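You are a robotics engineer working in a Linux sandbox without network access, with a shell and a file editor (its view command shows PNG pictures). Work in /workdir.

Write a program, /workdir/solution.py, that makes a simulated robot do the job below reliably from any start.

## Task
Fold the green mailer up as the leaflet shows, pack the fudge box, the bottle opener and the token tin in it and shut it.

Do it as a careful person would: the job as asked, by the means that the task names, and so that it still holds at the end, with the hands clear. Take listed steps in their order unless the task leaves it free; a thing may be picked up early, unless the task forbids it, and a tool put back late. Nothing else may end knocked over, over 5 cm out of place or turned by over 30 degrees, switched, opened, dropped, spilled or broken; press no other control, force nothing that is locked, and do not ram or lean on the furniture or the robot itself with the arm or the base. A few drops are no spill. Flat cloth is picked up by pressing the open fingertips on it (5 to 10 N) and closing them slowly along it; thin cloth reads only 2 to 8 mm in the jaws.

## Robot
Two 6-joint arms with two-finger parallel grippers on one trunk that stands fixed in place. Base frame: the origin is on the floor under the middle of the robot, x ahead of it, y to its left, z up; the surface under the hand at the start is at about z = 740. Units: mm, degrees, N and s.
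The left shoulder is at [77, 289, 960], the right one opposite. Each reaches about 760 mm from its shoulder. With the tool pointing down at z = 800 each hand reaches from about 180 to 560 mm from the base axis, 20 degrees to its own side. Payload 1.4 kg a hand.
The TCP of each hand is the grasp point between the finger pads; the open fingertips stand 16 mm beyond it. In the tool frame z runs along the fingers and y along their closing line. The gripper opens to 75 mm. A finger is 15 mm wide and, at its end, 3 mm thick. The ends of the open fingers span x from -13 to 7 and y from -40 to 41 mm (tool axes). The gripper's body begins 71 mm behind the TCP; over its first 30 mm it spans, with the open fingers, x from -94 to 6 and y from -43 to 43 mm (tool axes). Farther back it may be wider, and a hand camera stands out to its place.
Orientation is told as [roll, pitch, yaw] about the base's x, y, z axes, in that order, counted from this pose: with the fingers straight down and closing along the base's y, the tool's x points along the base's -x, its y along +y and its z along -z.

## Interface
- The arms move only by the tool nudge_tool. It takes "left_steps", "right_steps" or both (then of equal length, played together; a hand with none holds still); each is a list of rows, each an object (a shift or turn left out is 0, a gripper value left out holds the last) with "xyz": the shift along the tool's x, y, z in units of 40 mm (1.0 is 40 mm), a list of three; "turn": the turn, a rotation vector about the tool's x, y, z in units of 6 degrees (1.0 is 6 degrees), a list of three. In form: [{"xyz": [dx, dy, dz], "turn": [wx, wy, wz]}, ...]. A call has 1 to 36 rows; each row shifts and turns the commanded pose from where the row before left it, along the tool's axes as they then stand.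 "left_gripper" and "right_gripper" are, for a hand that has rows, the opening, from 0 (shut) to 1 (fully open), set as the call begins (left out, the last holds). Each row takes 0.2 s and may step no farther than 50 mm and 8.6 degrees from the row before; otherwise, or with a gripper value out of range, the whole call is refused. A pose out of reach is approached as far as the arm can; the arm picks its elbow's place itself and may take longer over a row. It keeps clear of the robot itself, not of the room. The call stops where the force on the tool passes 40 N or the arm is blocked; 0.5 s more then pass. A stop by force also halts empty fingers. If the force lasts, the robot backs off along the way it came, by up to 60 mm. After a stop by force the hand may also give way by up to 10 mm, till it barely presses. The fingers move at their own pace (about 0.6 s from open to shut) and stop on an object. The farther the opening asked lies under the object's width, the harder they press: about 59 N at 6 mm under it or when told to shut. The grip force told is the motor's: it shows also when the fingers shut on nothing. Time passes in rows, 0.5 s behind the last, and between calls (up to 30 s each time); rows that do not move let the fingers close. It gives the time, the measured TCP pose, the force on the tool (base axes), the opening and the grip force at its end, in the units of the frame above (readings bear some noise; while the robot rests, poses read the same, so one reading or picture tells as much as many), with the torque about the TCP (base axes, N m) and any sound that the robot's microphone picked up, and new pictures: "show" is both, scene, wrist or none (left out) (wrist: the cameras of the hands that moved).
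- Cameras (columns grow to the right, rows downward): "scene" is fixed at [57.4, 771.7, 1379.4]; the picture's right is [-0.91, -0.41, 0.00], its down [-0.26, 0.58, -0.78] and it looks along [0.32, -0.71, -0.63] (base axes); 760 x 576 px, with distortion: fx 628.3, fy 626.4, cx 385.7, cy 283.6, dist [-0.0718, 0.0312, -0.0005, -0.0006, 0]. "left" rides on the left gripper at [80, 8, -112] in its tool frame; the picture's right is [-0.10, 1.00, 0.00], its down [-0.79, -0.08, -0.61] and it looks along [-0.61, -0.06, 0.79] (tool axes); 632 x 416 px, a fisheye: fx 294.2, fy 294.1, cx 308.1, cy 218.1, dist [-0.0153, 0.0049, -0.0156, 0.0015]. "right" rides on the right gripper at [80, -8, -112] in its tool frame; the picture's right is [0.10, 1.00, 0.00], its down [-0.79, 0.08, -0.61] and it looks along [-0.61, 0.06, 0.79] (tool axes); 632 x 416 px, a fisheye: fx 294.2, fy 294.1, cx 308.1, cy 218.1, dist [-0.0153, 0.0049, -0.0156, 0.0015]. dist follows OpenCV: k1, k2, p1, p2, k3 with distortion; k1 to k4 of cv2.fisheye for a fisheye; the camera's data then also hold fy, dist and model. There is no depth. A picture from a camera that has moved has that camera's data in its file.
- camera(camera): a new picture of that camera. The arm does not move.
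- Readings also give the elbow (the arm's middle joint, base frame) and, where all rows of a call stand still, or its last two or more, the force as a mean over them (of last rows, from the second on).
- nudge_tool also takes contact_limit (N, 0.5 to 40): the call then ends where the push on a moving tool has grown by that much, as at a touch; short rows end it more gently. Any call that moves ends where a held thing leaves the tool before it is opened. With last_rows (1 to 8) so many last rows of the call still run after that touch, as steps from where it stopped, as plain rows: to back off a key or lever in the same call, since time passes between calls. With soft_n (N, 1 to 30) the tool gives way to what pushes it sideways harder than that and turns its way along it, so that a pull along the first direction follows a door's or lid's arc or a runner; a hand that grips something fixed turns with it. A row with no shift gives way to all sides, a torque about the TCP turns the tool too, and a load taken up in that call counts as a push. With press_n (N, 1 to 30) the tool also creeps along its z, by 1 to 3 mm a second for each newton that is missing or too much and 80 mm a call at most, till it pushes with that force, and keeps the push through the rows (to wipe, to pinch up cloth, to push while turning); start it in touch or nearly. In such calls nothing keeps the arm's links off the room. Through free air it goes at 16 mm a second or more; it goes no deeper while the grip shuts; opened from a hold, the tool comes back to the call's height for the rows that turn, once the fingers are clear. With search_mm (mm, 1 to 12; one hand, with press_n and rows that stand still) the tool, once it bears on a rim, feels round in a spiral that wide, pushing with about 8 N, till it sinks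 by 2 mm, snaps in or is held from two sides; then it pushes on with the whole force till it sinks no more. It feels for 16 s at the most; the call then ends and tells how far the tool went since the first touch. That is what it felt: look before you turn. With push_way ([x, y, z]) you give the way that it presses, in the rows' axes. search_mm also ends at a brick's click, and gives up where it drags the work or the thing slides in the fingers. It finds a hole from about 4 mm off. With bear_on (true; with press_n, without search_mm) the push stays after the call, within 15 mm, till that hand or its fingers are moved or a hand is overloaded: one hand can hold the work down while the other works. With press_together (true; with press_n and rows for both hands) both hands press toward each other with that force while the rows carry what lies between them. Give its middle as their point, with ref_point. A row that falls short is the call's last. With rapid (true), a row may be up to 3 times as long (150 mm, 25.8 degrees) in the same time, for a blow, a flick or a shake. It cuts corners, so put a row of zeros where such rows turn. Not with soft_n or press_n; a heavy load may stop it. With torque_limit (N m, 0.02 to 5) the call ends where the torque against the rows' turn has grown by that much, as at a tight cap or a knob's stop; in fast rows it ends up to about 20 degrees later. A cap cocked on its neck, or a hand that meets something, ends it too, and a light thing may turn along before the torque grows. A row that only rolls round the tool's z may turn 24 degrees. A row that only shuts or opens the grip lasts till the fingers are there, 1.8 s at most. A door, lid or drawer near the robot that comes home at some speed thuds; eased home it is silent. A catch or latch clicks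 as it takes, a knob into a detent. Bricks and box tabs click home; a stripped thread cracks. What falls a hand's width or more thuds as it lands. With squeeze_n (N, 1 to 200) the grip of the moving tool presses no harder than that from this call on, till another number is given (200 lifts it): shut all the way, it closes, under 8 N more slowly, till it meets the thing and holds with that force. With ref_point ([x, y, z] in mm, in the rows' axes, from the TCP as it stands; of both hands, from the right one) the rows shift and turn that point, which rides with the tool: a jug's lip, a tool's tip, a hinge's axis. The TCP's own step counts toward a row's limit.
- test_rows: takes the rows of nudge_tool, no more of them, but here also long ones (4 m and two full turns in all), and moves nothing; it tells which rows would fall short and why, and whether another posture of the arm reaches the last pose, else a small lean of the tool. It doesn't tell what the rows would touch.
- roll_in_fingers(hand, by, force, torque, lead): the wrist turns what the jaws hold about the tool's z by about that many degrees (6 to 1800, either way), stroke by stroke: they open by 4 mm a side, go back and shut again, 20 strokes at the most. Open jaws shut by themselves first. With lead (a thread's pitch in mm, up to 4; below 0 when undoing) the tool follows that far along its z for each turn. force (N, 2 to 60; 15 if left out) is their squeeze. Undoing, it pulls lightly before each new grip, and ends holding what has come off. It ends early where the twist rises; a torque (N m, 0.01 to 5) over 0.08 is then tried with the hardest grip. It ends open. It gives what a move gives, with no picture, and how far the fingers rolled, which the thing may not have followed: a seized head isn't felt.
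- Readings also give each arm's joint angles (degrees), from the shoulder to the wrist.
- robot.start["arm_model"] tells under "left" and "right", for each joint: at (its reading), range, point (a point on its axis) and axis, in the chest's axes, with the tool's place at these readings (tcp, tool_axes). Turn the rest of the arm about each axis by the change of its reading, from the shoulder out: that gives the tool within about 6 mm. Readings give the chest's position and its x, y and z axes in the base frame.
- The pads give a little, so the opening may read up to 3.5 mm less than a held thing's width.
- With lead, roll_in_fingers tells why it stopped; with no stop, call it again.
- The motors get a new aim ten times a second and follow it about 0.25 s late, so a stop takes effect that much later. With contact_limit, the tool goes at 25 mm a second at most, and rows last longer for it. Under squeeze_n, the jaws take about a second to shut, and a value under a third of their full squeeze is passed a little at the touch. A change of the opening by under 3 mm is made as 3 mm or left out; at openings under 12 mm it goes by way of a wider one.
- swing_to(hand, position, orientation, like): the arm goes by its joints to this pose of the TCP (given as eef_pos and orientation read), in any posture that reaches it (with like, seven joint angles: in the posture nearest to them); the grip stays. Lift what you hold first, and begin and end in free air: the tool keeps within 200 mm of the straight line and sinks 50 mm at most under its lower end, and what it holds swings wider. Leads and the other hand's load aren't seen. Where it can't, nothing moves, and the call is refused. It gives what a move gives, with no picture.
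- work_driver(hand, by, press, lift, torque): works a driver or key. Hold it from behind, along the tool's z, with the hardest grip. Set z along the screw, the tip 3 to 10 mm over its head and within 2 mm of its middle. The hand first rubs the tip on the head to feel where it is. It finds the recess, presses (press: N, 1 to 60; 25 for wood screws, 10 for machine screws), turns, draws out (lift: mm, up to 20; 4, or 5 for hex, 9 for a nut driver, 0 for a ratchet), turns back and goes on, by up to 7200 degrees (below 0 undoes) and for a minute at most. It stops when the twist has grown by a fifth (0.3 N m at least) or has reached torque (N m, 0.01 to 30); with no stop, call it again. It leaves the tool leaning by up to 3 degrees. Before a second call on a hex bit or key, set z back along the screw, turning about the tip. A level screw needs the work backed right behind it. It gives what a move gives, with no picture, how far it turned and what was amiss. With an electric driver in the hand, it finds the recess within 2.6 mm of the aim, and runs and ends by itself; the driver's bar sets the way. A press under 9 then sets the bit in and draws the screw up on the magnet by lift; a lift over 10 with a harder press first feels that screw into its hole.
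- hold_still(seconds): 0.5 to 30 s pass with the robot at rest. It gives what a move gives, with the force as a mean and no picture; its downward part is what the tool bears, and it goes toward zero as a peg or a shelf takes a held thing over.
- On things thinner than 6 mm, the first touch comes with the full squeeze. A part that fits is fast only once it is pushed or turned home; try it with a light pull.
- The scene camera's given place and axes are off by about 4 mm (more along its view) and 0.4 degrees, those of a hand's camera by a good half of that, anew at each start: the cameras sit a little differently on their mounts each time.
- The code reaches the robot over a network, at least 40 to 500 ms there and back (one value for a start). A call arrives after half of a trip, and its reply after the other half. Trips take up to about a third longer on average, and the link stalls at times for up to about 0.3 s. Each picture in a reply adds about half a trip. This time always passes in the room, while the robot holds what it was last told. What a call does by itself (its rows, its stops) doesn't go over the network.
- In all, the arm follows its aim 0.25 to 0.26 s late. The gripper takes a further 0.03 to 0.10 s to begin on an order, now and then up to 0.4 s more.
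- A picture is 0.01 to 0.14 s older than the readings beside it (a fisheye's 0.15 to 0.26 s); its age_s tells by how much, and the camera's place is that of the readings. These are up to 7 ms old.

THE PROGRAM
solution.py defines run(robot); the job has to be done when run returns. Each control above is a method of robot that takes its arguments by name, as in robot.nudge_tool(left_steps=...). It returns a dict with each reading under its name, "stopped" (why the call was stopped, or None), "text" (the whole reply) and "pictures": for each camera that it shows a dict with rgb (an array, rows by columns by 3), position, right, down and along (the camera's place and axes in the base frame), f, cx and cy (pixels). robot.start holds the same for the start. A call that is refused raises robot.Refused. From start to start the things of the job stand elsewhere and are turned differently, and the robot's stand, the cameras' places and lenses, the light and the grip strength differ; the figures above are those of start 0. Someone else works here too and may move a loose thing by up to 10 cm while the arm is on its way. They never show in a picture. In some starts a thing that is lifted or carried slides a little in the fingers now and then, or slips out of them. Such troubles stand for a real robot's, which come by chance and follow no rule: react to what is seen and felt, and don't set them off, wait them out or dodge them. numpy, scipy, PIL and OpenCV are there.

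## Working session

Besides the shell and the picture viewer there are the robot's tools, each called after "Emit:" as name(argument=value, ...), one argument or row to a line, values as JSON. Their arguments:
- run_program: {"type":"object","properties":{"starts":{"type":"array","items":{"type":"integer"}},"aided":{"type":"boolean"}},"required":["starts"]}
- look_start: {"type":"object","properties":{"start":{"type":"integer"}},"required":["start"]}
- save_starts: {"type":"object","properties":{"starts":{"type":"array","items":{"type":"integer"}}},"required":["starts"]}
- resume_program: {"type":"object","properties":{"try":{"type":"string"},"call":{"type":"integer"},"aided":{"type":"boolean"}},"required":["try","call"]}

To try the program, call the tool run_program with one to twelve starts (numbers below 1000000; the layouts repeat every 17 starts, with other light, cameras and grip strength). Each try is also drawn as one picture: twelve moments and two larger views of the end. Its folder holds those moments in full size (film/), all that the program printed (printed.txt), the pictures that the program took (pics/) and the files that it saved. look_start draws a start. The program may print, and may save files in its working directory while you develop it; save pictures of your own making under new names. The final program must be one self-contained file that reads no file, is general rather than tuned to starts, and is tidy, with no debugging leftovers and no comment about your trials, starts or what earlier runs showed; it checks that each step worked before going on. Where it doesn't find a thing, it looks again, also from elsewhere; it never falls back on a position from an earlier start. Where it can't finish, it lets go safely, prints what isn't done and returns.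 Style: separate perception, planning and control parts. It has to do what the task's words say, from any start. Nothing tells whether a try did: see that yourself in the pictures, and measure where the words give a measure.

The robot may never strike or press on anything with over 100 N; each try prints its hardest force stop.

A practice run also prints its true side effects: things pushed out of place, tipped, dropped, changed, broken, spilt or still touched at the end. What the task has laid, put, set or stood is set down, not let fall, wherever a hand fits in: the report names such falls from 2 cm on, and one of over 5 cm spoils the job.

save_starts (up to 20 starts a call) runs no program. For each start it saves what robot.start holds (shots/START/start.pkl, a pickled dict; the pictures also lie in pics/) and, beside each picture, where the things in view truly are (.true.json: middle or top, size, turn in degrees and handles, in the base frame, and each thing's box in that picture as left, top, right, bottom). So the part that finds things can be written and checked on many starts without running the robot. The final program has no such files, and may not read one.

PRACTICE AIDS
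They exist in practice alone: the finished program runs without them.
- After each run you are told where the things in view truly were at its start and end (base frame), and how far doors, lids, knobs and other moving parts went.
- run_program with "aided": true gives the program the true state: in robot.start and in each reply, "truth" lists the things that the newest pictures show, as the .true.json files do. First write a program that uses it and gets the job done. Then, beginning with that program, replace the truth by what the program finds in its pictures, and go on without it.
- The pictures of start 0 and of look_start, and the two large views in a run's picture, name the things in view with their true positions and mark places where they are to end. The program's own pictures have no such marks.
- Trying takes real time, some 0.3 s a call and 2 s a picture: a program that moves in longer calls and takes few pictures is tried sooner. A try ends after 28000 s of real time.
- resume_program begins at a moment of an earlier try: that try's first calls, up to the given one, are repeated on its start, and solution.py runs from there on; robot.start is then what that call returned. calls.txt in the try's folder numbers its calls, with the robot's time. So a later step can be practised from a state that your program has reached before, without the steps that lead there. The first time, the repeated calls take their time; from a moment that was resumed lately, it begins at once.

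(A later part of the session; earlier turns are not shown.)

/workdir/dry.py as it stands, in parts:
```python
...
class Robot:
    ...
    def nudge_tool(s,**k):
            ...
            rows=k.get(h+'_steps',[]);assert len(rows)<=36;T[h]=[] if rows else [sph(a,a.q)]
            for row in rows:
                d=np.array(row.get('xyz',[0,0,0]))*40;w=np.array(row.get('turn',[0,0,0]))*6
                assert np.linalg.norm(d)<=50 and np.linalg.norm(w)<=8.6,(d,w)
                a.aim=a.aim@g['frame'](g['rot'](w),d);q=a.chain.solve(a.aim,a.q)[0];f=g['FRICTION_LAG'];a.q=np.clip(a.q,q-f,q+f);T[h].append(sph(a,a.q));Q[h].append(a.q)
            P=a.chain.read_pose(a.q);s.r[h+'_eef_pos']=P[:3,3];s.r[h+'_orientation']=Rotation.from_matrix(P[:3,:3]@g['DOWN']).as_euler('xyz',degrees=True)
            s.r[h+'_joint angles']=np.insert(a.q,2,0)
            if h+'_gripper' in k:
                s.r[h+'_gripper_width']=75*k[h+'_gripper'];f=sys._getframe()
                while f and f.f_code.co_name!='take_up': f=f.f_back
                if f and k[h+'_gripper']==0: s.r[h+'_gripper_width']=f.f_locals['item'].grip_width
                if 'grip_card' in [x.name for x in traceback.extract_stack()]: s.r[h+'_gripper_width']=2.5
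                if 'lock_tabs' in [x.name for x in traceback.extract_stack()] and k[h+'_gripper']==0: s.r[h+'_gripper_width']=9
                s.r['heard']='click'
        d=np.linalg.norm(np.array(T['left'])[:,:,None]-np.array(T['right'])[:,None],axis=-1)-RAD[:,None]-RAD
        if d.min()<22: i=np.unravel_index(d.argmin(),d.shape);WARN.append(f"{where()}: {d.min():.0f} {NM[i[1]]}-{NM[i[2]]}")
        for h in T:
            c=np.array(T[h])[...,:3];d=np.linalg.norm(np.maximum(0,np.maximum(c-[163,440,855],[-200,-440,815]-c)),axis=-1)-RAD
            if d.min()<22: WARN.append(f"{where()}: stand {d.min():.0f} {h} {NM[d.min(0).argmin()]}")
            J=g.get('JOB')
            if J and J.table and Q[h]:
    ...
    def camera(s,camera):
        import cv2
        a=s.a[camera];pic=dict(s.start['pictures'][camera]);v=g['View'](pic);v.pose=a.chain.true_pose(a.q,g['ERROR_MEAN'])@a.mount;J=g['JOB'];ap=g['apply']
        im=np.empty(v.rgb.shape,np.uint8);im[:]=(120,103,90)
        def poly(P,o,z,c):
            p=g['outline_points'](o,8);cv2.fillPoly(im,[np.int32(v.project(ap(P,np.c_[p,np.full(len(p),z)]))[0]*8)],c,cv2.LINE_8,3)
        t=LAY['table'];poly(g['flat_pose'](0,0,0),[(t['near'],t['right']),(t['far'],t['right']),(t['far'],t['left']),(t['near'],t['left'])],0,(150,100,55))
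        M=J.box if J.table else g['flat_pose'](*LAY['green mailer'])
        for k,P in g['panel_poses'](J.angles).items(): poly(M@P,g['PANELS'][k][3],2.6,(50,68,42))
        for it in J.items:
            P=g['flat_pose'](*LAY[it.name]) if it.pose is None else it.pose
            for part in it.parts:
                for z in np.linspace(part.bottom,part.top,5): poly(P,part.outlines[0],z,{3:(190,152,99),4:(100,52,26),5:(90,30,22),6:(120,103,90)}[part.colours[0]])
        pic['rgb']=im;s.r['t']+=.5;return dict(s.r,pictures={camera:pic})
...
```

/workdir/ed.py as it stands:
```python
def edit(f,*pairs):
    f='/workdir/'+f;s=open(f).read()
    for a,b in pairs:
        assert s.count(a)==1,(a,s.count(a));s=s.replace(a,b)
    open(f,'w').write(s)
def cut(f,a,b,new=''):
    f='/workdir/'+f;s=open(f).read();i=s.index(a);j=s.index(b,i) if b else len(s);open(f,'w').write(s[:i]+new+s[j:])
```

```bash
cd /workdir && python3 - <<'E'
from ed import edit
edit('dry.py',("""            for part in it.parts:
""","""            f=sys._getframe()
            while f and f.f_code.co_name!='put_in': f=f.f_back
            if f and f.f_locals['item'] is it and J.rig.load is None: P=J.box@f.f_locals['slot']
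            for part in it.parts:
"""))
E
python3 dry.py 0 | head -3 | cut -c1-200
```

```text
The mailer is folded, packed and shut.
dry ok 442 calls 987 s
put_in:move({arm: box @ above @ grip}, grips={arm: arm. => left lid:finger=7
```

Emit:
run_program(
  starts=[256,257,258,260,261,262,264,266,267,286,288,289],
)

```text
start 256: the program ran to its end; ended at 1058 s after 576 calls; force stops 1, the hardest at 40 N; side effects: none; picture: runs/072_start256/film.png
truly, at the start (base frame, mm): green mailer middle [428.0, 87.0, 741.0], turned -89.0 degrees; fudge box middle [593.0, 320.0, 748.0], turned -144.0 degrees; green mailer inside top [432.0, 87.0, 743.0], turned -89.0 degrees; bottle opener middle [352.0, -376.0, 748.0], turned 141.0 degrees; token tin middle [316.0, -199.0, 748.0], turned 134.0 degrees; green mailer right inner wall middle [432.0, -112.0, 741.0], turned to 0.0 degrees (shut 90.0, open 0.0); green mailer right wall top middle [431.0, -78.0, 741.0], turned to 0.0 degrees (shut 90.0, open 0.0); green mailer right front ear middle [341.0, -36.0, 741.0], turned to -0.0 degrees (shut 90.0, open 0.0); green mailer right outer wall middle [430.0, -43.0, 741.0], turned to -0.0 degrees (shut 90.0, open 0.0); green mailer right back ear middle [519.0, -32.0, 741.0], turned to 0.0 degrees (shut 90.0, open 0.0); green mailer front wall middle [338.0, 85.0, 741.0], turned to 0.0 degrees (shut 90.0, open 0.0); green mailer left inner wall middle [424.0, 286.0, 741.0], turned to 0.0 degrees (shut 90.0, open 0.0); green mailer left wall top middle [425.0, 252.0, 741.0], turned to 0.0 degrees (shut 90.0, open 0.0); green mailer left front ear middle [336.0, 206.0, 741.0], turned to -0.0 degrees (shut 90.0, open 0.0); green mailer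 right lid wing middle [610.0, -20.0, 741.0], turned to 0.0 degrees (shut 90.0, open 0.0); green mailer back wall middle [518.0, 89.0, 741.0], turned to -0.0 degrees (shut 90.0, open 0.0)
truly, at the end (base frame, mm): green mailer left wall top middle [441.0, 101.0, 804.0], turned to 93.5 degrees (shut 90.0, open 0.0); green mailer right wall top middle [432.0, -89.0, 804.0], turned to 94.1 degrees (shut 90.0, open 0.0); green mailer left outer wall middle [441.0, 104.0, 773.0], turned to 89.6 degrees (shut 90.0, open 0.0); green mailer left lid wing middle [442.0, 93.0, 779.0], turned to 89.0 degrees (shut 90.0, open 0.0); green mailer left inner wall middle [441.0, 97.0, 773.0], turned to 85.9 degrees (shut 90.0, open 0.0); green mailer right outer wall middle [432.0, -93.0, 773.0], turned to 89.6 degrees (shut 90.0, open 0.0); green mailer right lid wing middle [434.0, -82.0, 779.0], turned to 89.0 degrees (shut 90.0, open 0.0); green mailer right inner wall middle [432.0, -86.0, 773.0], turned to 85.3 degrees (shut 90.0, open 0.0); green mailer lid middle [437.0, 6.0, 802.0], turned to 91.5 degrees (shut 90.0, open 0.0); green mailer front wall middle [377.0, 8.0, 773.0], turned to 89.4 degrees (shut 90.0, open 0.0); green mailer tuck flap middle [380.0, 8.0, 772.0], turned to 88.1 degrees (shut 90.0, open 0.0); green mailer back wall middle [495.0, 3.0, 773.0], turned to 90.8 degrees (shut 90.0, open 0.0)
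truly, parts that move: green mailer right inner wall turns from 90 (shut) to 0 (open) degrees: 0 at the start, 0 to 111.3 on the way, 85.3 at the end; green mailer right wall top turns from 90 (shut) to 0 (open) degrees: 0 at the start, 0 to 99.1 on the way, 94.1 at the end; green mailer right front ear turns from 90 (shut) to 0 (open) degrees: -0 at the start, -72.2 to 149 on the way, 89.5 at the end; green mailer right outer wall turns from 90 (shut) to 0 (open) degrees: -0 at the start, -0 to 90.4 on the way, 89.6 at the end; green mailer right back ear turns from 90 (shut) to 0 (open) degrees: 0 at the start, -78.8 to 146.6 on the way, 89.5 at the end; green mailer front wall turns from 90 (shut) to 0 (open) degrees: 0 at the start, 0 to 161.7 on the way, 89.4 at the end; green mailer left inner wall turns from 90 (shut) to 0 (open) degrees: 0 at the start, -0.1 to 110.3 on the way, 85.9 at the end; green mailer left wall top turns from 90 (shut) to 0 (open) degrees: 0 at the start, -0.5 to 99.7 on the way, 93.5 at the end
Backing off from the step to fold the right ears: stopped in row 5 (left hand): the force on the tool passed its limit at 40 N (the readings are from after the stop); the commanded pose is now the measured one
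The mailer is folded, packed and shut.

start 257: the program ran to its end; ended at 1152 s after 631 calls; force stops 0; side effects: none; picture: runs/072_start257/film.png
truly, at the start (base frame, mm): green mailer middle [480.0, 88.0, 741.0], turned 176.0 degrees; fudge box middle [513.0, 330.0, 748.0], turned -172.0 degrees; green mailer inside top [480.0, 84.0, 743.0], turned 176.0 degrees; bottle opener middle [519.0, -334.0, 748.0], turned 176.0 degrees; token tin middle [366.0, -216.0, 748.0], turned 48.0 degrees; green mailer right lid wing middle [359.0, -85.0, 741.0], turned to 0.0 degrees (shut 90.0, open 0.0); green mailer right inner wall middle [281.0, 101.0, 741.0], turned to 0.0 degrees (shut 90.0, open 0.0); green mailer right wall top middle [315.0, 98.0, 741.0], turned to 0.0 degrees (shut 90.0, open 0.0); green mailer right front ear middle [365.0, 185.0, 741.0], turned to -0.0 degrees (shut 90.0, open 0.0); green mailer right outer wall middle [350.0, 96.0, 741.0], turned to -0.0 degrees (shut 90.0, open 0.0); green mailer right back ear middle [353.0, 7.0, 741.0], turned to 0.0 degrees (shut 90.0, open 0.0); green mailer lid middle [469.0, -91.0, 741.0], turned to -0.0 degrees (shut 90.0, open 0.0); green mailer tuck flap middle [463.0, -176.0, 741.0], turned to -0.0 degrees (shut 90.0, open 0.0); green mailer back wall middle [474.0, -2.0, 741.0], turned to -0.0 degrees (shut 90.0, open 0.0); green mailer front wall middle [486.0, 178.0, 741.0], turned to 0.0 degrees (shut 90.0, open 0.0); green mailer left lid wing middle [579.0, -99.0, 741.0], turned to 0.0 degrees (shut 90.0, open 0.0)
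truly, at the end (base frame, mm): green mailer left wall top middle [449.0, 103.0, 804.0], turned to 93.8 degrees (shut 90.0, open 0.0); green mailer right wall top middle [440.0, -87.0, 804.0], turned to 94.0 degrees (shut 90.0, open 0.0); green mailer left outer wall middle [450.0, 106.0, 773.0], turned to 89.6 degrees (shut 90.0, open 0.0); green mailer left lid wing middle [450.0, 95.0, 779.0], turned to 89.0 degrees (shut 90.0, open 0.0); green mailer left inner wall middle [449.0, 99.0, 773.0], turned to 85.5 degrees (shut 90.0, open 0.0); green mailer right outer wall middle [440.0, -91.0, 773.0], turned to 89.6 degrees (shut 90.0, open 0.0); green mailer right lid wing middle [441.0, -79.0, 779.0], turned to 89.0 degrees (shut 90.0, open 0.0); green mailer right inner wall middle [440.0, -83.0, 773.0], turned to 85.4 degrees (shut 90.0, open 0.0); green mailer lid middle [445.0, 8.0, 802.0], turned to 91.5 degrees (shut 90.0, open 0.0); green mailer front wall middle [385.0, 11.0, 773.0], turned to 89.5 degrees (shut 90.0, open 0.0); green mailer tuck flap middle [388.0, 11.0, 772.0], turned to 88.1 degrees (shut 90.0, open 0.0); green mailer back wall middle [503.0, 5.0, 773.0], turned to 90.8 degrees (shut 90.0, open 0.0)
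truly, parts that move: green mailer right lid wing turns from 90 (shut) to 0 (open) degrees: 0 at the start, -23.3 to 97.1 on the way, 89 at the end; green mailer right inner wall turns from 90 (shut) to 0 (open) degrees: 0 at the start, 0 to 109.6 on the way, 85.4 at the end; green mailer right wall top turns from 90 (shut) to 0 (open) degrees: 0 at the start, -0.3 to 98.8 on the way, 94 at the end; green mailer right front ear turns from 90 (shut) to 0 (open) degrees: -0 at the start, -74 to 150.3 on the way, 89.5 at the end; green mailer right outer wall turns from 90 (shut) to 0 (open) degrees: -0 at the start, -0.1 to 90.4 on the way, 89.6 at the end; green mailer right back ear turns from 90 (shut) to 0 (open) degrees: 0 at the start, -77.6 to 142.9 on the way, 89.5 at the end; green mailer lid turns from 90 (shut) to 0 (open) degrees: -0 at the start, -27.1 to 91.5 on the way, 91.5 at the end; green mailer tuck flap turns from 90 (shut) to 0 (open) degrees: -0 at the start, -0.1 to 107.4 on the way, 88.1 at the end
The mailer is folded, packed and shut.

start 258: the program ran to its end; ended at 1120 s after 614 calls; force stops 1, the hardest at 40 N; side effects: none; picture: runs/072_start258/film.png
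truly, at the start (base frame, mm): green mailer middle [362.0, -13.0, 741.0], turned -122.0 degrees; fudge box middle [423.0, 450.0, 748.0], turned 77.0 degrees; green mailer inside top [366.0, -15.0, 743.0], turned -122.0 degrees; bottle opener middle [504.0, -336.0, 748.0], turned -177.0 degrees; token tin middle [307.0, -312.0, 748.0], turned -152.0 degrees; green mailer front wall middle [286.0, 36.0, 741.0], turned to 0.0 degrees (shut 90.0, open 0.0); green mailer left front ear middle [351.0, 138.0, 741.0], turned to -0.0 degrees (shut 90.0, open 0.0); green mailer left outer wall middle [431.0, 98.0, 741.0], turned to -0.0 degrees (shut 90.0, open 0.0); green mailer right back ear middle [373.0, -163.0, 741.0], turned to 0.0 degrees (shut 90.0, open 0.0); green mailer right inner wall middle [256.0, -181.0, 741.0], turned to 0.0 degrees (shut 90.0, open 0.0); green mailer right wall top middle [274.0, -152.0, 741.0], turned to 0.0 degrees (shut 90.0, open 0.0); green mailer right outer wall middle [293.0, -123.0, 741.0], turned to -0.0 degrees (shut 90.0, open 0.0); green mailer left wall top middle [450.0, 127.0, 741.0], turned to 0.0 degrees (shut 90.0, open 0.0); green mailer right lid wing middle [456.0, -202.0, 741.0], turned to 0.0 degrees (shut 90.0, open 0.0); green mailer left inner wall middle [468.0, 156.0, 741.0], turned to 0.0 degrees (shut 90.0, open 0.0); green mailer right front ear middle [222.0, -68.0, 741.0], turned to -0.0 degrees (shut 90.0, open 0.0)
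truly, at the end (base frame, mm): green mailer left wall top middle [432.0, 109.0, 804.0], turned to 93.7 degrees (shut 90.0, open 0.0); green mailer right wall top middle [419.0, -81.0, 804.0], turned to 93.7 degrees (shut 90.0, open 0.0); green mailer left outer wall middle [432.0, 112.0, 773.0], turned to 89.6 degrees (shut 90.0, open 0.0); green mailer left lid wing middle [432.0, 101.0, 779.0], turned to 89.0 degrees (shut 90.0, open 0.0); green mailer left inner wall middle [431.0, 105.0, 773.0], turned to 85.6 degrees (shut 90.0, open 0.0); green mailer right outer wall middle [419.0, -84.0, 773.0], turned to 89.6 degrees (shut 90.0, open 0.0); green mailer right lid wing middle [421.0, -73.0, 779.0], turned to 89.0 degrees (shut 90.0, open 0.0); green mailer right inner wall middle [420.0, -77.0, 773.0], turned to 85.7 degrees (shut 90.0, open 0.0); green mailer lid middle [426.0, 14.0, 802.0], turned to 91.5 degrees (shut 90.0, open 0.0); green mailer front wall middle [366.0, 18.0, 773.0], turned to 89.5 degrees (shut 90.0, open 0.0); green mailer tuck flap middle [369.0, 18.0, 772.0], turned to 88.1 degrees (shut 90.0, open 0.0); green mailer back wall middle [484.0, 10.0, 773.0], turned to 90.8 degrees (shut 90.0, open 0.0)
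truly, parts that move: green mailer front wall turns from 90 (shut) to 0 (open) degrees: 0 at the start, 0 to 162.2 on the way, 89.5 at the end; green mailer left front ear turns from 90 (shut) to 0 (open) degrees: -0 at the start, -73.8 to 151.3 on the way, 89.5 at the end; green mailer left outer wall turns from 90 (shut) to 0 (open) degrees: -0 at the start, -0 to 90.4 on the way, 89.6 at the end; green mailer right back ear turns from 90 (shut) to 0 (open) degrees: 0 at the start, -76.3 to 145.2 on the way, 89.5 at the end; green mailer right inner wall turns from 90 (shut) to 0 (open) degrees: 0 at the start, 0 to 111.9 on the way, 85.7 at the end; green mailer right wall top turns from 90 (shut) to 0 (open) degrees: 0 at the start, 0 to 99.2 on the way, 93.7 at the end; green mailer right outer wall turns from 90 (shut) to 0 (open) degrees: -0 at the start, -0.1 to 90.4 on the way, 89.6 at the end; green mailer left wall top turns from 90 (shut) to 0 (open) degrees: 0 at the start, -0.2 to 99.7 on the way, 93.7 at the end
Backing off from the step to turn the blank: stopped in row 5 (left hand): the force on the tool passed its limit at 40 N (the readings are from after the stop); the commanded pose is now the measured one
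The mailer is folded, packed and shut.

start 260: the program ran to its end; ended at 1199 s after 577 calls; force stops 0; side effects: none; picture: runs/072_start260/film.png
truly, at the start (base frame, mm): green mailer middle [438.0, 137.0, 741.0], turned -97.0 degrees; fudge box middle [392.0, 455.0, 748.0], turned -19.0 degrees; green mailer inside top [442.0, 137.0, 743.0], turned -97.0 degrees; bottle opener middle [437.0, -274.0, 748.0], turned -105.0 degrees; token tin middle [622.0, -96.0, 748.0], turned 67.0 degrees; green mailer right inner wall middle [412.0, -60.0, 741.0], turned to 0.0 degrees (shut 90.0, open 0.0); green mailer right wall top middle [416.0, -26.0, 741.0], turned to 0.0 degrees (shut 90.0, open 0.0); green mailer right front ear middle [334.0, 29.0, 741.0], turned to -0.0 degrees (shut 90.0, open 0.0); green mailer right outer wall middle [421.0, 8.0, 741.0], turned to -0.0 degrees (shut 90.0, open 0.0); green mailer left front ear middle [365.0, 269.0, 741.0], turned to -0.0 degrees (shut 90.0, open 0.0); green mailer front wall middle [348.0, 149.0, 741.0], turned to 0.0 degrees (shut 90.0, open 0.0); green mailer left outer wall middle [455.0, 266.0, 741.0], turned to -0.0 degrees (shut 90.0, open 0.0); green mailer left wall top middle [459.0, 301.0, 741.0], turned to 0.0 degrees (shut 90.0, open 0.0); green mailer right back ear middle [510.0, 6.0, 741.0], turned to 0.0 degrees (shut 90.0, open 0.0); green mailer left inner wall middle [464.0, 335.0, 741.0], turned to 0.0 degrees (shut 90.0, open 0.0); green mailer left back ear middle [542.0, 246.0, 741.0], turned to 0.0 degrees (shut 90.0, open 0.0)
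truly, at the end (base frame, mm): green mailer left wall top middle [440.0, 99.0, 804.0], turned to 94.5 degrees (shut 90.0, open 0.0); green mailer right wall top middle [438.0, -91.0, 804.0], turned to 94.1 degrees (shut 90.0, open 0.0); green mailer left outer wall middle [440.0, 102.0, 773.0], turned to 89.6 degrees (shut 90.0, open 0.0); green mailer left lid wing middle [441.0, 91.0, 779.0], turned to 89.0 degrees (shut 90.0, open 0.0); green mailer left inner wall middle [440.0, 95.0, 773.0], turned to 84.9 degrees (shut 90.0, open 0.0); green mailer right outer wall middle [438.0, -95.0, 773.0], turned to 89.6 degrees (shut 90.0, open 0.0); green mailer right lid wing middle [439.0, -84.0, 779.0], turned to 89.0 degrees (shut 90.0, open 0.0); green mailer right inner wall middle [438.0, -88.0, 773.0], turned to 85.3 degrees (shut 90.0, open 0.0); green mailer lid middle [440.0, 4.0, 802.0], turned to 91.2 degrees (shut 90.0, open 0.0); green mailer front wall middle [380.0, 5.0, 773.0], turned to 89.3 degrees (shut 90.0, open 0.0); green mailer tuck flap middle [383.0, 4.0, 772.0], turned to 88.4 degrees (shut 90.0, open 0.0); green mailer back wall middle [498.0, 3.0, 773.0], turned to 91.1 degrees (shut 90.0, open 0.0)
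truly, parts that move: green mailer right inner wall turns from 90 (shut) to 0 (open) degrees: 0 at the start, -0.1 to 109.3 on the way, 85.3 at the end; green mailer right wall top turns from 90 (shut) to 0 (open) degrees: 0 at the start, 0 to 99.4 on the way, 94.1 at the end; green mailer right front ear turns from 90 (shut) to 0 (open) degrees: -0 at the start, -74.1 to 148.6 on the way, 89.5 at the end; green mailer right outer wall turns from 90 (shut) to 0 (open) degrees: -0 at the start, -0 to 90.4 on the way, 89.6 at the end; green mailer left front ear turns from 90 (shut) to 0 (open) degrees: -0 at the start, -74.1 to 151.2 on the way, 89.5 at the end; green mailer front wall turns from 90 (shut) to 0 (open) degrees: 0 at the start, 0 to 161.9 on the way, 89.3 at the end; green mailer left outer wall turns from 90 (shut) to 0 (open) degrees: -0 at the start, -0 to 90.4 on the way, 89.6 at the end; green mailer left wall top turns from 90 (shut) to 0 (open) degrees: 0 at the start, -0.2 to 99.6 on the way, 94.5 at the end
The mailer is folded, packed and shut.

start 261: the program ran to its end; ended at 952 s after 556 calls; force stops 0; side effects: none; picture: runs/072_start261/film.png
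truly, at the start (base frame, mm): green mailer middle [432.0, 162.0, 741.0], turned -70.0 degrees; fudge box middle [340.0, 460.0, 748.0], turned -114.0 degrees; green mailer inside top [436.0, 164.0, 743.0], turned -70.0 degrees; bottle opener middle [330.0, -302.0, 748.0], turned 149.0 degrees; token tin middle [610.0, -87.0, 748.0], turned -169.0 degrees; green mailer left wall top middle [377.0, 317.0, 741.0], turned to 0.0 degrees (shut 90.0, open 0.0); green mailer left outer wall middle [388.0, 285.0, 741.0], turned to -0.0 degrees (shut 90.0, open 0.0); green mailer left inner wall middle [365.0, 350.0, 741.0], turned to 0.0 degrees (shut 90.0, open 0.0); green mailer left front ear middle [307.0, 246.0, 741.0], turned to -0.0 degrees (shut 90.0, open 0.0); green mailer left back ear middle [475.0, 306.0, 741.0], turned to 0.0 degrees (shut 90.0, open 0.0); green mailer right front ear middle [389.0, 18.0, 741.0], turned to -0.0 degrees (shut 90.0, open 0.0); green mailer front wall middle [347.0, 132.0, 741.0], turned to 0.0 degrees (shut 90.0, open 0.0); green mailer back wall middle [518.0, 193.0, 741.0], turned to -0.0 degrees (shut 90.0, open 0.0); green mailer left lid wing middle [565.0, 327.0, 741.0], turned to 0.0 degrees (shut 90.0, open 0.0); green mailer right inner wall middle [499.0, -25.0, 741.0], turned to 0.0 degrees (shut 90.0, open 0.0); green mailer right wall top middle [488.0, 7.0, 741.0], turned to 0.0 degrees (shut 90.0, open 0.0)
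truly, at the end (base frame, mm): green mailer left wall top middle [439.0, 102.0, 804.0], turned to 94.5 degrees (shut 90.0, open 0.0); green mailer right wall top middle [431.0, -88.0, 804.0], turned to 94.4 degrees (shut 90.0, open 0.0); green mailer left outer wall middle [439.0, 106.0, 773.0], turned to 89.6 degrees (shut 90.0, open 0.0); green mailer left lid wing middle [439.0, 94.0, 779.0], turned to 89.0 degrees (shut 90.0, open 0.0); green mailer left inner wall middle [439.0, 98.0, 773.0], turned to 84.9 degrees (shut 90.0, open 0.0); green mailer right outer wall middle [431.0, -91.0, 773.0], turned to 89.6 degrees (shut 90.0, open 0.0); green mailer right lid wing middle [432.0, -80.0, 779.0], turned to 89.0 degrees (shut 90.0, open 0.0); green mailer right inner wall middle [431.0, -84.0, 773.0], turned to 84.9 degrees (shut 90.0, open 0.0); green mailer lid middle [436.0, 7.0, 802.0], turned to 91.5 degrees (shut 90.0, open 0.0); green mailer front wall middle [376.0, 9.0, 773.0], turned to 89.3 degrees (shut 90.0, open 0.0); green mailer tuck flap middle [379.0, 9.0, 772.0], turned to 88.1 degrees (shut 90.0, open 0.0); green mailer back wall middle [493.0, 5.0, 773.0], turned to 90.8 degrees (shut 90.0, open 0.0)
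truly, parts that move: green mailer left wall top turns from 90 (shut) to 0 (open) degrees: 0 at the start, -0.2 to 99.7 on the way, 94.5 at the end; green mailer left outer wall turns from 90 (shut) to 0 (open) degrees: -0 at the start, -0 to 90.4 on the way, 89.6 at the end; green mailer left inner wall turns from 90 (shut) to 0 (open) degrees: 0 at the start, -0.2 to 108.1 on the way, 84.9 at the end; green mailer left front ear turns from 90 (shut) to 0 (open) degrees: -0 at the start, -55 to 146.7 on the way, 89.5 at the end; green mailer left back ear turns from 90 (shut) to 0 (open) degrees: 0 at the start, -77.9 to 146.2 on the way, 89.5 at the end; green mailer right front ear turns from 90 (shut) to 0 (open) degrees: -0 at the start, -55 to 147.6 on the way, 89.5 at the end; green mailer front wall turns from 90 (shut) to 0 (open) degrees: 0 at the start, -0.1 to 157 on the way, 89.3 at the end; green mailer back wall turns from 90 (shut) to 0 (open) degrees: -0 at the start, -0 to 161.1 on the way, 90.8 at the end
The mailer is folded, packed and shut.

start 262: the program ran to its end; ended at 1105 s after 548 calls; force stops 0; side effects: none; picture: runs/072_start262/film.png
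truly, at the start (base frame, mm): green mailer middle [503.0, -48.0, 741.0], turned 42.0 degrees; fudge box middle [526.0, 233.0, 748.0], turned -97.0 degrees; green mailer inside top [501.0, -45.0, 743.0], turned 42.0 degrees; bottle opener middle [704.0, -279.0, 748.0], turned 90.0 degrees; token tin middle [425.0, -353.0, 748.0], turned -107.0 degrees; green mailer left inner wall middle [356.0, -182.0, 741.0], turned to 0.0 degrees (shut 90.0, open 0.0); green mailer left lid wing middle [300.0, 11.0, 741.0], turned to 0.0 degrees (shut 90.0, open 0.0); green mailer left wall top middle [381.0, -159.0, 741.0], turned to 0.0 degrees (shut 90.0, open 0.0); green mailer left outer wall middle [407.0, -136.0, 741.0], turned to -0.0 degrees (shut 90.0, open 0.0); green mailer tuck flap middle [325.0, 148.0, 741.0], turned to -0.0 degrees (shut 90.0, open 0.0); green mailer lid middle [383.0, 84.0, 741.0], turned to -0.0 degrees (shut 90.0, open 0.0); green mailer left front ear middle [473.0, -196.0, 741.0], turned to -0.0 degrees (shut 90.0, open 0.0); green mailer left back ear middle [354.0, -64.0, 741.0], turned to 0.0 degrees (shut 90.0, open 0.0); green mailer back wall middle [442.0, 19.0, 741.0], turned to -0.0 degrees (shut 90.0, open 0.0); green mailer right lid wing middle [464.0, 159.0, 741.0], turned to 0.0 degrees (shut 90.0, open 0.0); green mailer front wall middle [564.0, -115.0, 741.0], turned to 0.0 degrees (shut 90.0, open 0.0)
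truly, at the end (base frame, mm): green mailer left wall top middle [440.0, 103.0, 804.0], turned to 94.1 degrees (shut 90.0, open 0.0); green mailer right wall top middle [430.0, -87.0, 804.0], turned to 93.2 degrees (shut 90.0, open 0.0); green mailer left outer wall middle [440.0, 106.0, 773.0], turned to 89.6 degrees (shut 90.0, open 0.0); green mailer left lid wing middle [440.0, 95.0, 779.0], turned to 89.0 degrees (shut 90.0, open 0.0); green mailer right outer wall middle [430.0, -91.0, 773.0], turned to 89.6 degrees (shut 90.0, open 0.0); green mailer left inner wall middle [439.0, 99.0, 773.0], turned to 85.3 degrees (shut 90.0, open 0.0); green mailer right lid wing middle [431.0, -80.0, 779.0], turned to 89.0 degrees (shut 90.0, open 0.0); green mailer right inner wall middle [430.0, -83.0, 773.0], turned to 86.1 degrees (shut 90.0, open 0.0); green mailer lid middle [435.0, 8.0, 802.0], turned to 91.5 degrees (shut 90.0, open 0.0); green mailer front wall middle [375.0, 11.0, 773.0], turned to 89.4 degrees (shut 90.0, open 0.0); green mailer tuck flap middle [379.0, 11.0, 772.0], turned to 88.1 degrees (shut 90.0, open 0.0); green mailer back wall middle [493.0, 5.0, 773.0], turned to 90.8 degrees (shut 90.0, open 0.0)
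truly, parts that move: green mailer left inner wall turns from 90 (shut) to 0 (open) degrees: 0 at the start, -0.1 to 108.2 on the way, 85.3 at the end; green mailer left lid wing turns from 90 (shut) to 0 (open) degrees: 0 at the start, -14.4 to 92.6 on the way, 89 at the end; green mailer left wall top turns from 90 (shut) to 0 (open) degrees: 0 at the start, -0.2 to 99.7 on the way, 94.1 at the end; green mailer left outer wall turns from 90 (shut) to 0 (open) degrees: -0 at the start, -0.4 to 90.4 on the way, 89.6 at the end; green mailer tuck flap turns from 90 (shut) to 0 (open) degrees: -0 at the start, -0.1 to 104.4 on the way, 88.1 at the end; green mailer lid turns from 90 (shut) to 0 (open) degrees: -0 at the start, -27.5 to 91.5 on the way, 91.5 at the end; green mailer left front ear turns from 90 (shut) to 0 (open) degrees: -0 at the start, -75.7 to 149.8 on the way, 89.5 at the end; green mailer left back ear turns from 90 (shut) to 0 (open) degrees: 0 at the start, -77.4 to 143.8 on the way, 89.5 at the end
The mailer is folded, packed and shut.

start 264: the program ran to its end; ended at 1003 s after 587 calls; force stops 0; side effects: none; picture: runs/072_start264/film.png
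truly, at the start (base frame, mm): green mailer middle [465.0, -42.0, 741.0], turned -127.0 degrees; fudge box middle [629.0, 309.0, 748.0], turned -124.0 degrees; green mailer inside top [468.0, -44.0, 743.0], turned -127.0 degrees; bottle opener middle [508.0, -359.0, 748.0], turned 39.0 degrees; token tin middle [377.0, -327.0, 748.0], turned -23.0 degrees; green mailer front wall middle [392.0, 12.0, 741.0], turned to 0.0 degrees (shut 90.0, open 0.0); green mailer right front ear middle [321.0, -86.0, 741.0], turned to -0.0 degrees (shut 90.0, open 0.0); green mailer left front ear middle [466.0, 109.0, 741.0], turned to -0.0 degrees (shut 90.0, open 0.0); green mailer right outer wall middle [387.0, -146.0, 741.0], turned to -0.0 degrees (shut 90.0, open 0.0); green mailer right wall top middle [367.0, -174.0, 741.0], turned to 0.0 degrees (shut 90.0, open 0.0); green mailer right inner wall middle [346.0, -201.0, 741.0], turned to 0.0 degrees (shut 90.0, open 0.0); green mailer left outer wall middle [542.0, 63.0, 741.0], turned to -0.0 degrees (shut 90.0, open 0.0); green mailer left wall top middle [563.0, 91.0, 741.0], turned to 0.0 degrees (shut 90.0, open 0.0); green mailer back wall middle [538.0, -96.0, 741.0], turned to -0.0 degrees (shut 90.0, open 0.0); green mailer right back ear middle [464.0, -192.0, 741.0], turned to 0.0 degrees (shut 90.0, open 0.0); green mailer left inner wall middle [584.0, 118.0, 741.0], turned to 0.0 degrees (shut 90.0, open 0.0)
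truly, at the end (base frame, mm): green mailer left wall top middle [436.0, 95.0, 804.0], turned to 94.7 degrees (shut 90.0, open 0.0); green mailer right wall top middle [429.0, -95.0, 804.0], turned to 93.9 degrees (shut 90.0, open 0.0); green mailer left outer wall middle [436.0, 99.0, 773.0], turned to 89.6 degrees (shut 90.0, open 0.0); green mailer left lid wing middle [436.0, 87.0, 779.0], turned to 89.0 degrees (shut 90.0, open 0.0); green mailer left inner wall middle [435.0, 91.0, 773.0], turned to 84.6 degrees (shut 90.0, open 0.0); green mailer right outer wall middle [429.0, -98.0, 773.0], turned to 89.6 degrees (shut 90.0, open 0.0); green mailer right lid wing middle [430.0, -87.0, 779.0], turned to 89.0 degrees (shut 90.0, open 0.0); green mailer right inner wall middle [430.0, -91.0, 773.0], turned to 85.4 degrees (shut 90.0, open 0.0); green mailer lid middle [433.0, 0.0, 802.0], turned to 91.3 degrees (shut 90.0, open 0.0); green mailer front wall middle [373.0, 2.0, 773.0], turned to 89.3 degrees (shut 90.0, open 0.0); green mailer tuck flap middle [376.0, 2.0, 772.0], turned to 88.3 degrees (shut 90.0, open 0.0); green mailer back wall middle [491.0, -2.0, 773.0], turned to 91.0 degrees (shut 90.0, open 0.0)
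truly, parts that move: green mailer front wall turns from 90 (shut) to 0 (open) degrees: 0 at the start, -0.1 to 161.4 on the way, 89.3 at the end; green mailer right front ear turns from 90 (shut) to 0 (open) degrees: -0 at the start, -70.1 to 145.6 on the way, 89.5 at the end; green mailer left front ear turns from 90 (shut) to 0 (open) degrees: -0 at the start, -70.1 to 149.6 on the way, 89.5 at the end; green mailer right outer wall turns from 90 (shut) to 0 (open) degrees: -0 at the start, -0.1 to 90.4 on the way, 89.6 at the end; green mailer right wall top turns from 90 (shut) to 0 (open) degrees: 0 at the start, -0.2 to 99 on the way, 93.9 at the end; green mailer right inner wall turns from 90 (shut) to 0 (open) degrees: 0 at the start, 0 to 110.7 on the way, 85.4 at the end; green mailer left outer wall turns from 90 (shut) to 0 (open) degrees: -0 at the start, -1.2 to 90.4 on the way, 89.6 at the end; green mailer left wall top turns from 90 (shut) to 0 (open) degrees: 0 at the start, -0.3 to 99.7 on the way, 94.7 at the end
The mailer is folded, packed and shut.

start 266: the program ran to its end; ended at 1042 s after 624 calls; force stops 0; side effects: none; picture: runs/072_start266/film.png
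truly, at the start (base frame, mm): green mailer middle [427.0, 99.0, 741.0], turned -111.0 degrees; fudge box middle [590.0, 409.0, 748.0], turned -154.0 degrees; green mailer inside top [431.0, 97.0, 743.0], turned -111.0 degrees; bottle opener middle [382.0, -332.0, 748.0], turned -71.0 degrees; token tin middle [284.0, -234.0, 748.0], turned -24.0 degrees; green mailer front wall middle [343.0, 131.0, 741.0], turned to 0.0 degrees (shut 90.0, open 0.0); green mailer right inner wall middle [356.0, -87.0, 741.0], turned to 0.0 degrees (shut 90.0, open 0.0); green mailer right wall top middle [368.0, -55.0, 741.0], turned to 0.0 degrees (shut 90.0, open 0.0); green mailer left front ear middle [387.0, 244.0, 741.0], turned to -0.0 degrees (shut 90.0, open 0.0); green mailer right outer wall middle [380.0, -23.0, 741.0], turned to -0.0 degrees (shut 90.0, open 0.0); green mailer left outer wall middle [473.0, 220.0, 741.0], turned to -0.0 degrees (shut 90.0, open 0.0); green mailer right front ear middle [300.0, 18.0, 741.0], turned to -0.0 degrees (shut 90.0, open 0.0); green mailer left wall top middle [486.0, 253.0, 741.0], turned to 0.0 degrees (shut 90.0, open 0.0); green mailer right back ear middle [467.0, -46.0, 741.0], turned to 0.0 degrees (shut 90.0, open 0.0); green mailer back wall middle [511.0, 66.0, 741.0], turned to -0.0 degrees (shut 90.0, open 0.0); green mailer left inner wall middle [498.0, 285.0, 741.0], turned to 0.0 degrees (shut 90.0, open 0.0)
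truly, at the end (base frame, mm): green mailer left wall top middle [438.0, 103.0, 804.0], turned to 94.1 degrees (shut 90.0, open 0.0); green mailer right wall top middle [424.0, -87.0, 804.0], turned to 93.5 degrees (shut 90.0, open 0.0); green mailer left outer wall middle [438.0, 106.0, 773.0], turned to 89.6 degrees (shut 90.0, open 0.0); green mailer left lid wing middle [438.0, 95.0, 779.0], turned to 89.0 degrees (shut 90.0, open 0.0); green mailer left inner wall middle [438.0, 99.0, 773.0], turned to 85.2 degrees (shut 90.0, open 0.0); green mailer right outer wall middle [424.0, -90.0, 773.0], turned to 89.6 degrees (shut 90.0, open 0.0); green mailer right lid wing middle [426.0, -79.0, 779.0], turned to 89.0 degrees (shut 90.0, open 0.0); green mailer right inner wall middle [425.0, -83.0, 773.0], turned to 85.8 degrees (shut 90.0, open 0.0); green mailer lid middle [432.0, 8.0, 802.0], turned to 91.5 degrees (shut 90.0, open 0.0); green mailer front wall middle [372.0, 12.0, 773.0], turned to 89.4 degrees (shut 90.0, open 0.0); green mailer tuck flap middle [375.0, 12.0, 772.0], turned to 88.1 degrees (shut 90.0, open 0.0); green mailer back wall middle [490.0, 4.0, 773.0], turned to 90.8 degrees (shut 90.0, open 0.0)
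truly, parts that move: green mailer front wall turns from 90 (shut) to 0 (open) degrees: 0 at the start, 0 to 158.4 on the way, 89.4 at the end; green mailer right inner wall turns from 90 (shut) to 0 (open) degrees: 0 at the start, 0 to 111.4 on the way, 85.8 at the end; green mailer right wall top turns from 90 (shut) to 0 (open) degrees: 0 at the start, 0 to 98.5 on the way, 93.5 at the end; green mailer left front ear turns from 90 (shut) to 0 (open) degrees: -0 at the start, -58.8 to 152.4 on the way, 89.5 at the end; green mailer right outer wall turns from 90 (shut) to 0 (open) degrees: -0 at the start, -0.1 to 90.5 on the way, 89.6 at the end; green mailer left outer wall turns from 90 (shut) to 0 (open) degrees: -0 at the start, -0 to 90.4 on the way, 89.6 at the end; green mailer right front ear turns from 90 (shut) to 0 (open) degrees: -0 at the start, -58.8 to 148.4 on the way, 89.5 at the end; green mailer left wall top turns from 90 (shut) to 0 (open) degrees: 0 at the start, -0.4 to 99.6 on the way, 94.1 at the end
The mailer is folded, packed and shut.

start 267: the program ran to its end; ended at 1090 s after 630 calls; force stops 1, the hardest at 40 N; side effects: none; picture: runs/072_start267/film.png
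truly, at the start (base frame, mm): green mailer middle [320.0, -74.0, 741.0], turned -67.0 degrees; fudge box middle [413.0, 294.0, 748.0], turned -107.0 degrees; green mailer inside top [323.0, -72.0, 743.0], turned -67.0 degrees; bottle opener middle [252.0, -273.0, 748.0], turned -6.0 degrees; token tin middle [302.0, -360.0, 748.0], turned -76.0 degrees; green mailer left outer wall middle [268.0, 46.0, 741.0], turned to -0.0 degrees (shut 90.0, open 0.0); green mailer left wall top middle [254.0, 78.0, 741.0], turned to 0.0 degrees (shut 90.0, open 0.0); green mailer left inner wall middle [241.0, 109.0, 741.0], turned to 0.0 degrees (shut 90.0, open 0.0); green mailer left front ear middle [190.0, 2.0, 741.0], turned to -0.0 degrees (shut 90.0, open 0.0); green mailer left back ear middle [353.0, 73.0, 741.0], turned to 0.0 degrees (shut 90.0, open 0.0); green mailer right front ear middle [286.0, -220.0, 741.0], turned to -0.0 degrees (shut 90.0, open 0.0); green mailer front wall middle [237.0, -109.0, 741.0], turned to 0.0 degrees (shut 90.0, open 0.0); green mailer right wall top middle [385.0, -225.0, 741.0], turned to 0.0 degrees (shut 90.0, open 0.0); green mailer back wall middle [403.0, -38.0, 741.0], turned to -0.0 degrees (shut 90.0, open 0.0); green mailer right inner wall middle [399.0, -257.0, 741.0], turned to 0.0 degrees (shut 90.0, open 0.0); green mailer right outer wall middle [371.0, -193.0, 741.0], turned to -0.0 degrees (shut 90.0, open 0.0)
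truly, at the end (base frame, mm): green mailer left wall top middle [438.0, 103.0, 804.0], turned to 94.7 degrees (shut 90.0, open 0.0); green mailer right wall top middle [434.0, -87.0, 804.0], turned to 94.4 degrees (shut 90.0, open 0.0); green mailer left outer wall middle [438.0, 106.0, 773.0], turned to 89.6 degrees (shut 90.0, open 0.0); green mailer left lid wing middle [439.0, 95.0, 779.0], turned to 89.0 degrees (shut 90.0, open 0.0); green mailer left inner wall middle [438.0, 99.0, 773.0], turned to 84.7 degrees (shut 90.0, open 0.0); green mailer right outer wall middle [434.0, -91.0, 773.0], turned to 89.6 degrees (shut 90.0, open 0.0); green mailer right lid wing middle [436.0, -80.0, 779.0], turned to 89.0 degrees (shut 90.0, open 0.0); green mailer right inner wall middle [435.0, -84.0, 773.0], turned to 84.9 degrees (shut 90.0, open 0.0); green mailer lid middle [437.0, 8.0, 802.0], turned to 91.4 degrees (shut 90.0, open 0.0); green mailer front wall middle [377.0, 9.0, 773.0], turned to 89.4 degrees (shut 90.0, open 0.0); green mailer tuck flap middle [380.0, 9.0, 772.0], turned to 88.1 degrees (shut 90.0, open 0.0); green mailer back wall middle [495.0, 7.0, 773.0], turned to 90.9 degrees (shut 90.0, open 0.0); leaflet middle [719.0, 47.0, 873.0], turned -87.0 degrees
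truly, parts that move: green mailer left outer wall turns from 90 (shut) to 0 (open) degrees: -0 at the start, -0 to 90.4 on the way, 89.6 at the end; green mailer left wall top turns from 90 (shut) to 0 (open) degrees: 0 at the start, 0 to 98.6 on the way, 94.7 at the end; green mailer left inner wall turns from 90 (shut) to 0 (open) degrees: 0 at the start, 0 to 106.6 on the way, 84.7 at the end; green mailer left front ear turns from 90 (shut) to 0 (open) degrees: -0 at the start, -49.4 to 146.4 on the way, 89.5 at the end; green mailer left back ear turns from 90 (shut) to 0 (open) degrees: 0 at the start, -77.7 to 146.3 on the way, 89.5 at the end; green mailer right front ear turns from 90 (shut) to 0 (open) degrees: -0 at the start, -49.4 to 147.6 on the way, 89.5 at the end; green mailer front wall turns from 90 (shut) to 0 (open) degrees: 0 at the start, 0 to 155.2 on the way, 89.4 at the end; green mailer right wall top turns from 90 (shut) to 0 (open) degrees: 0 at the start, 0 to 98.2 on the way, 94.4 at the end
Backing off from the step to fold the right ears: stopped in row 5 (left hand): the force on the tool passed its limit at 40 N (the readings are from after the stop); the commanded pose is now the measured one
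The mailer is folded, packed and shut.

start 286: the program ran to its end; ended at 956 s after 557 calls; force stops 0; side effects: none; picture: runs/072_start286/film.png
truly, at the start (base frame, mm): green mailer middle [497.0, 50.0, 741.0], turned 108.0 degrees; fudge box middle [325.0, 502.0, 748.0], turned 54.0 degrees; green mailer inside top [493.0, 49.0, 743.0], turned 108.0 degrees; bottle opener middle [376.0, -274.0, 748.0], turned -70.0 degrees; token tin middle [330.0, -409.0, 748.0], turned -48.0 degrees; green mailer left lid wing middle [361.0, -111.0, 741.0], turned to 0.0 degrees (shut 90.0, open 0.0); green mailer left back ear middle [450.0, -93.0, 741.0], turned to 0.0 degrees (shut 90.0, open 0.0); green mailer right lid wing middle [292.0, 99.0, 741.0], turned to 0.0 degrees (shut 90.0, open 0.0); green mailer right back ear middle [375.0, 137.0, 741.0], turned to 0.0 degrees (shut 90.0, open 0.0); green mailer lid middle [327.0, -6.0, 741.0], turned to -0.0 degrees (shut 90.0, open 0.0); green mailer tuck flap middle [246.0, -33.0, 741.0], turned to -0.0 degrees (shut 90.0, open 0.0); green mailer back wall middle [411.0, 22.0, 741.0], turned to -0.0 degrees (shut 90.0, open 0.0); green mailer left wall top middle [549.0, -107.0, 741.0], turned to 0.0 degrees (shut 90.0, open 0.0); green mailer left outer wall middle [538.0, -74.0, 741.0], turned to -0.0 degrees (shut 90.0, open 0.0); green mailer left inner wall middle [559.0, -139.0, 741.0], turned to 0.0 degrees (shut 90.0, open 0.0); green mailer right outer wall middle [457.0, 173.0, 741.0], turned to -0.0 degrees (shut 90.0, open 0.0)
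truly, at the end (base frame, mm): green mailer left wall top middle [427.0, 100.0, 804.0], turned to 94.2 degrees (shut 90.0, open 0.0); green mailer right wall top middle [420.0, -91.0, 804.0], turned to 94.3 degrees (shut 90.0, open 0.0); green mailer left outer wall middle [427.0, 103.0, 773.0], turned to 89.6 degrees (shut 90.0, open 0.0); green mailer left lid wing middle [428.0, 92.0, 779.0], turned to 89.0 degrees (shut 90.0, open 0.0); green mailer left inner wall middle [427.0, 96.0, 773.0], turned to 85.1 degrees (shut 90.0, open 0.0); green mailer right outer wall middle [420.0, -94.0, 773.0], turned to 89.6 degrees (shut 90.0, open 0.0); green mailer right lid wing middle [421.0, -83.0, 779.0], turned to 89.0 degrees (shut 90.0, open 0.0); green mailer right inner wall middle [421.0, -87.0, 773.0], turned to 85.0 degrees (shut 90.0, open 0.0); green mailer lid middle [424.0, 4.0, 802.0], turned to 91.3 degrees (shut 90.0, open 0.0); green mailer front wall middle [365.0, 7.0, 773.0], turned to 89.4 degrees (shut 90.0, open 0.0); green mailer tuck flap middle [368.0, 7.0, 772.0], turned to 88.2 degrees (shut 90.0, open 0.0); green mailer back wall middle [482.0, 2.0, 773.0], turned to 91.0 degrees (shut 90.0, open 0.0)
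truly, parts that move: green mailer left lid wing turns from 90 (shut) to 0 (open) degrees: 0 at the start, -9.9 to 95.9 on the way, 89 at the end; green mailer left back ear turns from 90 (shut) to 0 (open) degrees: 0 at the start, -76.9 to 147.1 on the way, 89.5 at the end; green mailer right lid wing turns from 90 (shut) to 0 (open) degrees: 0 at the start, -22.4 to 93.4 on the way, 89 at the end; green mailer right back ear turns from 90 (shut) to 0 (open) degrees: 0 at the start, -76.9 to 140.9 on the way, 89.5 at the end; green mailer lid turns from 90 (shut) to 0 (open) degrees: -0 at the start, -27.2 to 91.5 on the way, 91.3 at the end; green mailer tuck flap turns from 90 (shut) to 0 (open) degrees: -0 at the start, -0.1 to 112.2 on the way, 88.2 at the end; green mailer back wall turns from 90 (shut) to 0 (open) degrees: -0 at the start, -0.1 to 160.8 on the way, 91 at the end; green mailer left wall top turns from 90 (shut) to 0 (open) degrees: 0 at the start, -0.3 to 99.7 on the way, 94.2 at the end
The mailer is folded, packed and shut.

start 288: the program ran to its end; ended at 1112 s after 662 calls; force stops 2, the hardest at 40 N; side effects: none; picture: runs/072_start288/film.png
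truly, at the start (base frame, mm): green mailer middle [448.0, 8.0, 741.0], turned -94.0 degrees; fudge box middle [599.0, 433.0, 748.0], turned 173.0 degrees; green mailer inside top [452.0, 7.0, 743.0], turned -94.0 degrees; bottle opener middle [699.0, -274.0, 748.0], turned -14.0 degrees; token tin middle [587.0, -212.0, 748.0], turned 62.0 degrees; green mailer left front ear middle [367.0, 134.0, 741.0], turned to -0.0 degrees (shut 90.0, open 0.0); green mailer left wall top middle [459.0, 172.0, 741.0], turned to 0.0 degrees (shut 90.0, open 0.0); green mailer left inner wall middle [461.0, 206.0, 741.0], turned to 0.0 degrees (shut 90.0, open 0.0); green mailer left outer wall middle [456.0, 137.0, 741.0], turned to -0.0 degrees (shut 90.0, open 0.0); green mailer front wall middle [358.0, 13.0, 741.0], turned to -0.0 degrees (shut 90.0, open 0.0); green mailer left back ear middle [545.0, 123.0, 741.0], turned to 0.0 degrees (shut 90.0, open 0.0); green mailer back wall middle [538.0, 2.0, 741.0], turned to -0.0 degrees (shut 90.0, open 0.0); green mailer left lid wing middle [635.0, 106.0, 741.0], turned to 0.0 degrees (shut 90.0, open 0.0); green mailer right front ear middle [351.0, -108.0, 741.0], turned to -0.0 degrees (shut 90.0, open 0.0); green mailer right outer wall middle [440.0, -122.0, 741.0], turned to -0.0 degrees (shut 90.0, open 0.0); green mailer lid middle [627.0, -4.0, 741.0], turned to -0.0 degrees (shut 90.0, open 0.0)
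truly, at the end (base frame, mm): green mailer right wall top middle [429.0, -109.0, 804.0], turned to 93.6 degrees (shut 90.0, open 0.0); green mailer left wall top middle [458.0, 80.0, 804.0], turned to 93.4 degrees (shut 90.0, open 0.0); green mailer right outer wall middle [428.0, -112.0, 773.0], turned to 89.6 degrees (shut 90.0, open 0.0); green mailer right lid wing middle [431.0, -101.0, 779.0], turned to 89.0 degrees (shut 90.0, open 0.0); green mailer right inner wall middle [430.0, -105.0, 773.0], turned to 85.8 degrees (shut 90.0, open 0.0); green mailer left outer wall middle [458.0, 83.0, 773.0], turned to 89.6 degrees (shut 90.0, open 0.0); green mailer left lid wing middle [457.0, 72.0, 779.0], turned to 89.0 degrees (shut 90.0, open 0.0); green mailer left inner wall middle [457.0, 76.0, 773.0], turned to 85.9 degrees (shut 90.0, open 0.0); green mailer lid middle [444.0, -15.0, 802.0], turned to 91.4 degrees (shut 90.0, open 0.0); green mailer front wall middle [385.0, -6.0, 773.0], turned to 89.4 degrees (shut 90.0, open 0.0); green mailer tuck flap middle [388.0, -6.0, 772.0], turned to 88.2 degrees (shut 90.0, open 0.0); green mailer back wall middle [501.0, -23.0, 773.0], turned to 90.9 degrees (shut 90.0, open 0.0)
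truly, parts that move: green mailer left front ear turns from 90 (shut) to 0 (open) degrees: -0 at the start, -63.4 to 149.4 on the way, 89.5 at the end; green mailer left wall top turns from 90 (shut) to 0 (open) degrees: 0 at the start, -0.1 to 99.7 on the way, 93.4 at the end; green mailer left inner wall turns from 90 (shut) to 0 (open) degrees: 0 at the start, 0 to 110.6 on the way, 85.9 at the end; green mailer left outer wall turns from 90 (shut) to 0 (open) degrees: -0 at the start, -1.1 to 90.4 on the way, 89.6 at the end; green mailer front wall turns from 90 (shut) to 0 (open) degrees: -0 at the start, -0.1 to 159.8 on the way, 89.4 at the end; green mailer left back ear turns from 90 (shut) to 0 (open) degrees: 0 at the start, -75.3 to 145.4 on the way, 89.5 at the end; green mailer back wall turns from 90 (shut) to 0 (open) degrees: -0 at the start, -0.1 to 160.3 on the way, 90.9 at the end; green mailer left lid wing turns from 90 (shut) to 0 (open) degrees: 0 at the start, -14 to 93.6 on the way, 89 at the end
Backing off from the step to turn the blank: stopped in row 6 (left hand): the arm was blocked (hand on something outside); the commanded pose is now the measured one
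Backing off from the step to raise the back wall: stopped in row 4 (left hand): the force on the tool passed its limit at 40 N (the readings are from after the stop); the commanded pose is now the measured one
Backing off from the step to raise the back wall: stopped in row 4 (left hand): the force on the tool passed its limit at 40 N (the readings are from after the stop); the commanded pose is now the measured one
Backing off from the step to fold the right ears: the right hand cannot reach [ 540. -118.  766.]
The mailer is folded, packed and shut.

start 289: the program ran to its end; ended at 1049 s after 609 calls; force stops 0; side effects: none; picture: runs/072_start289/film.png
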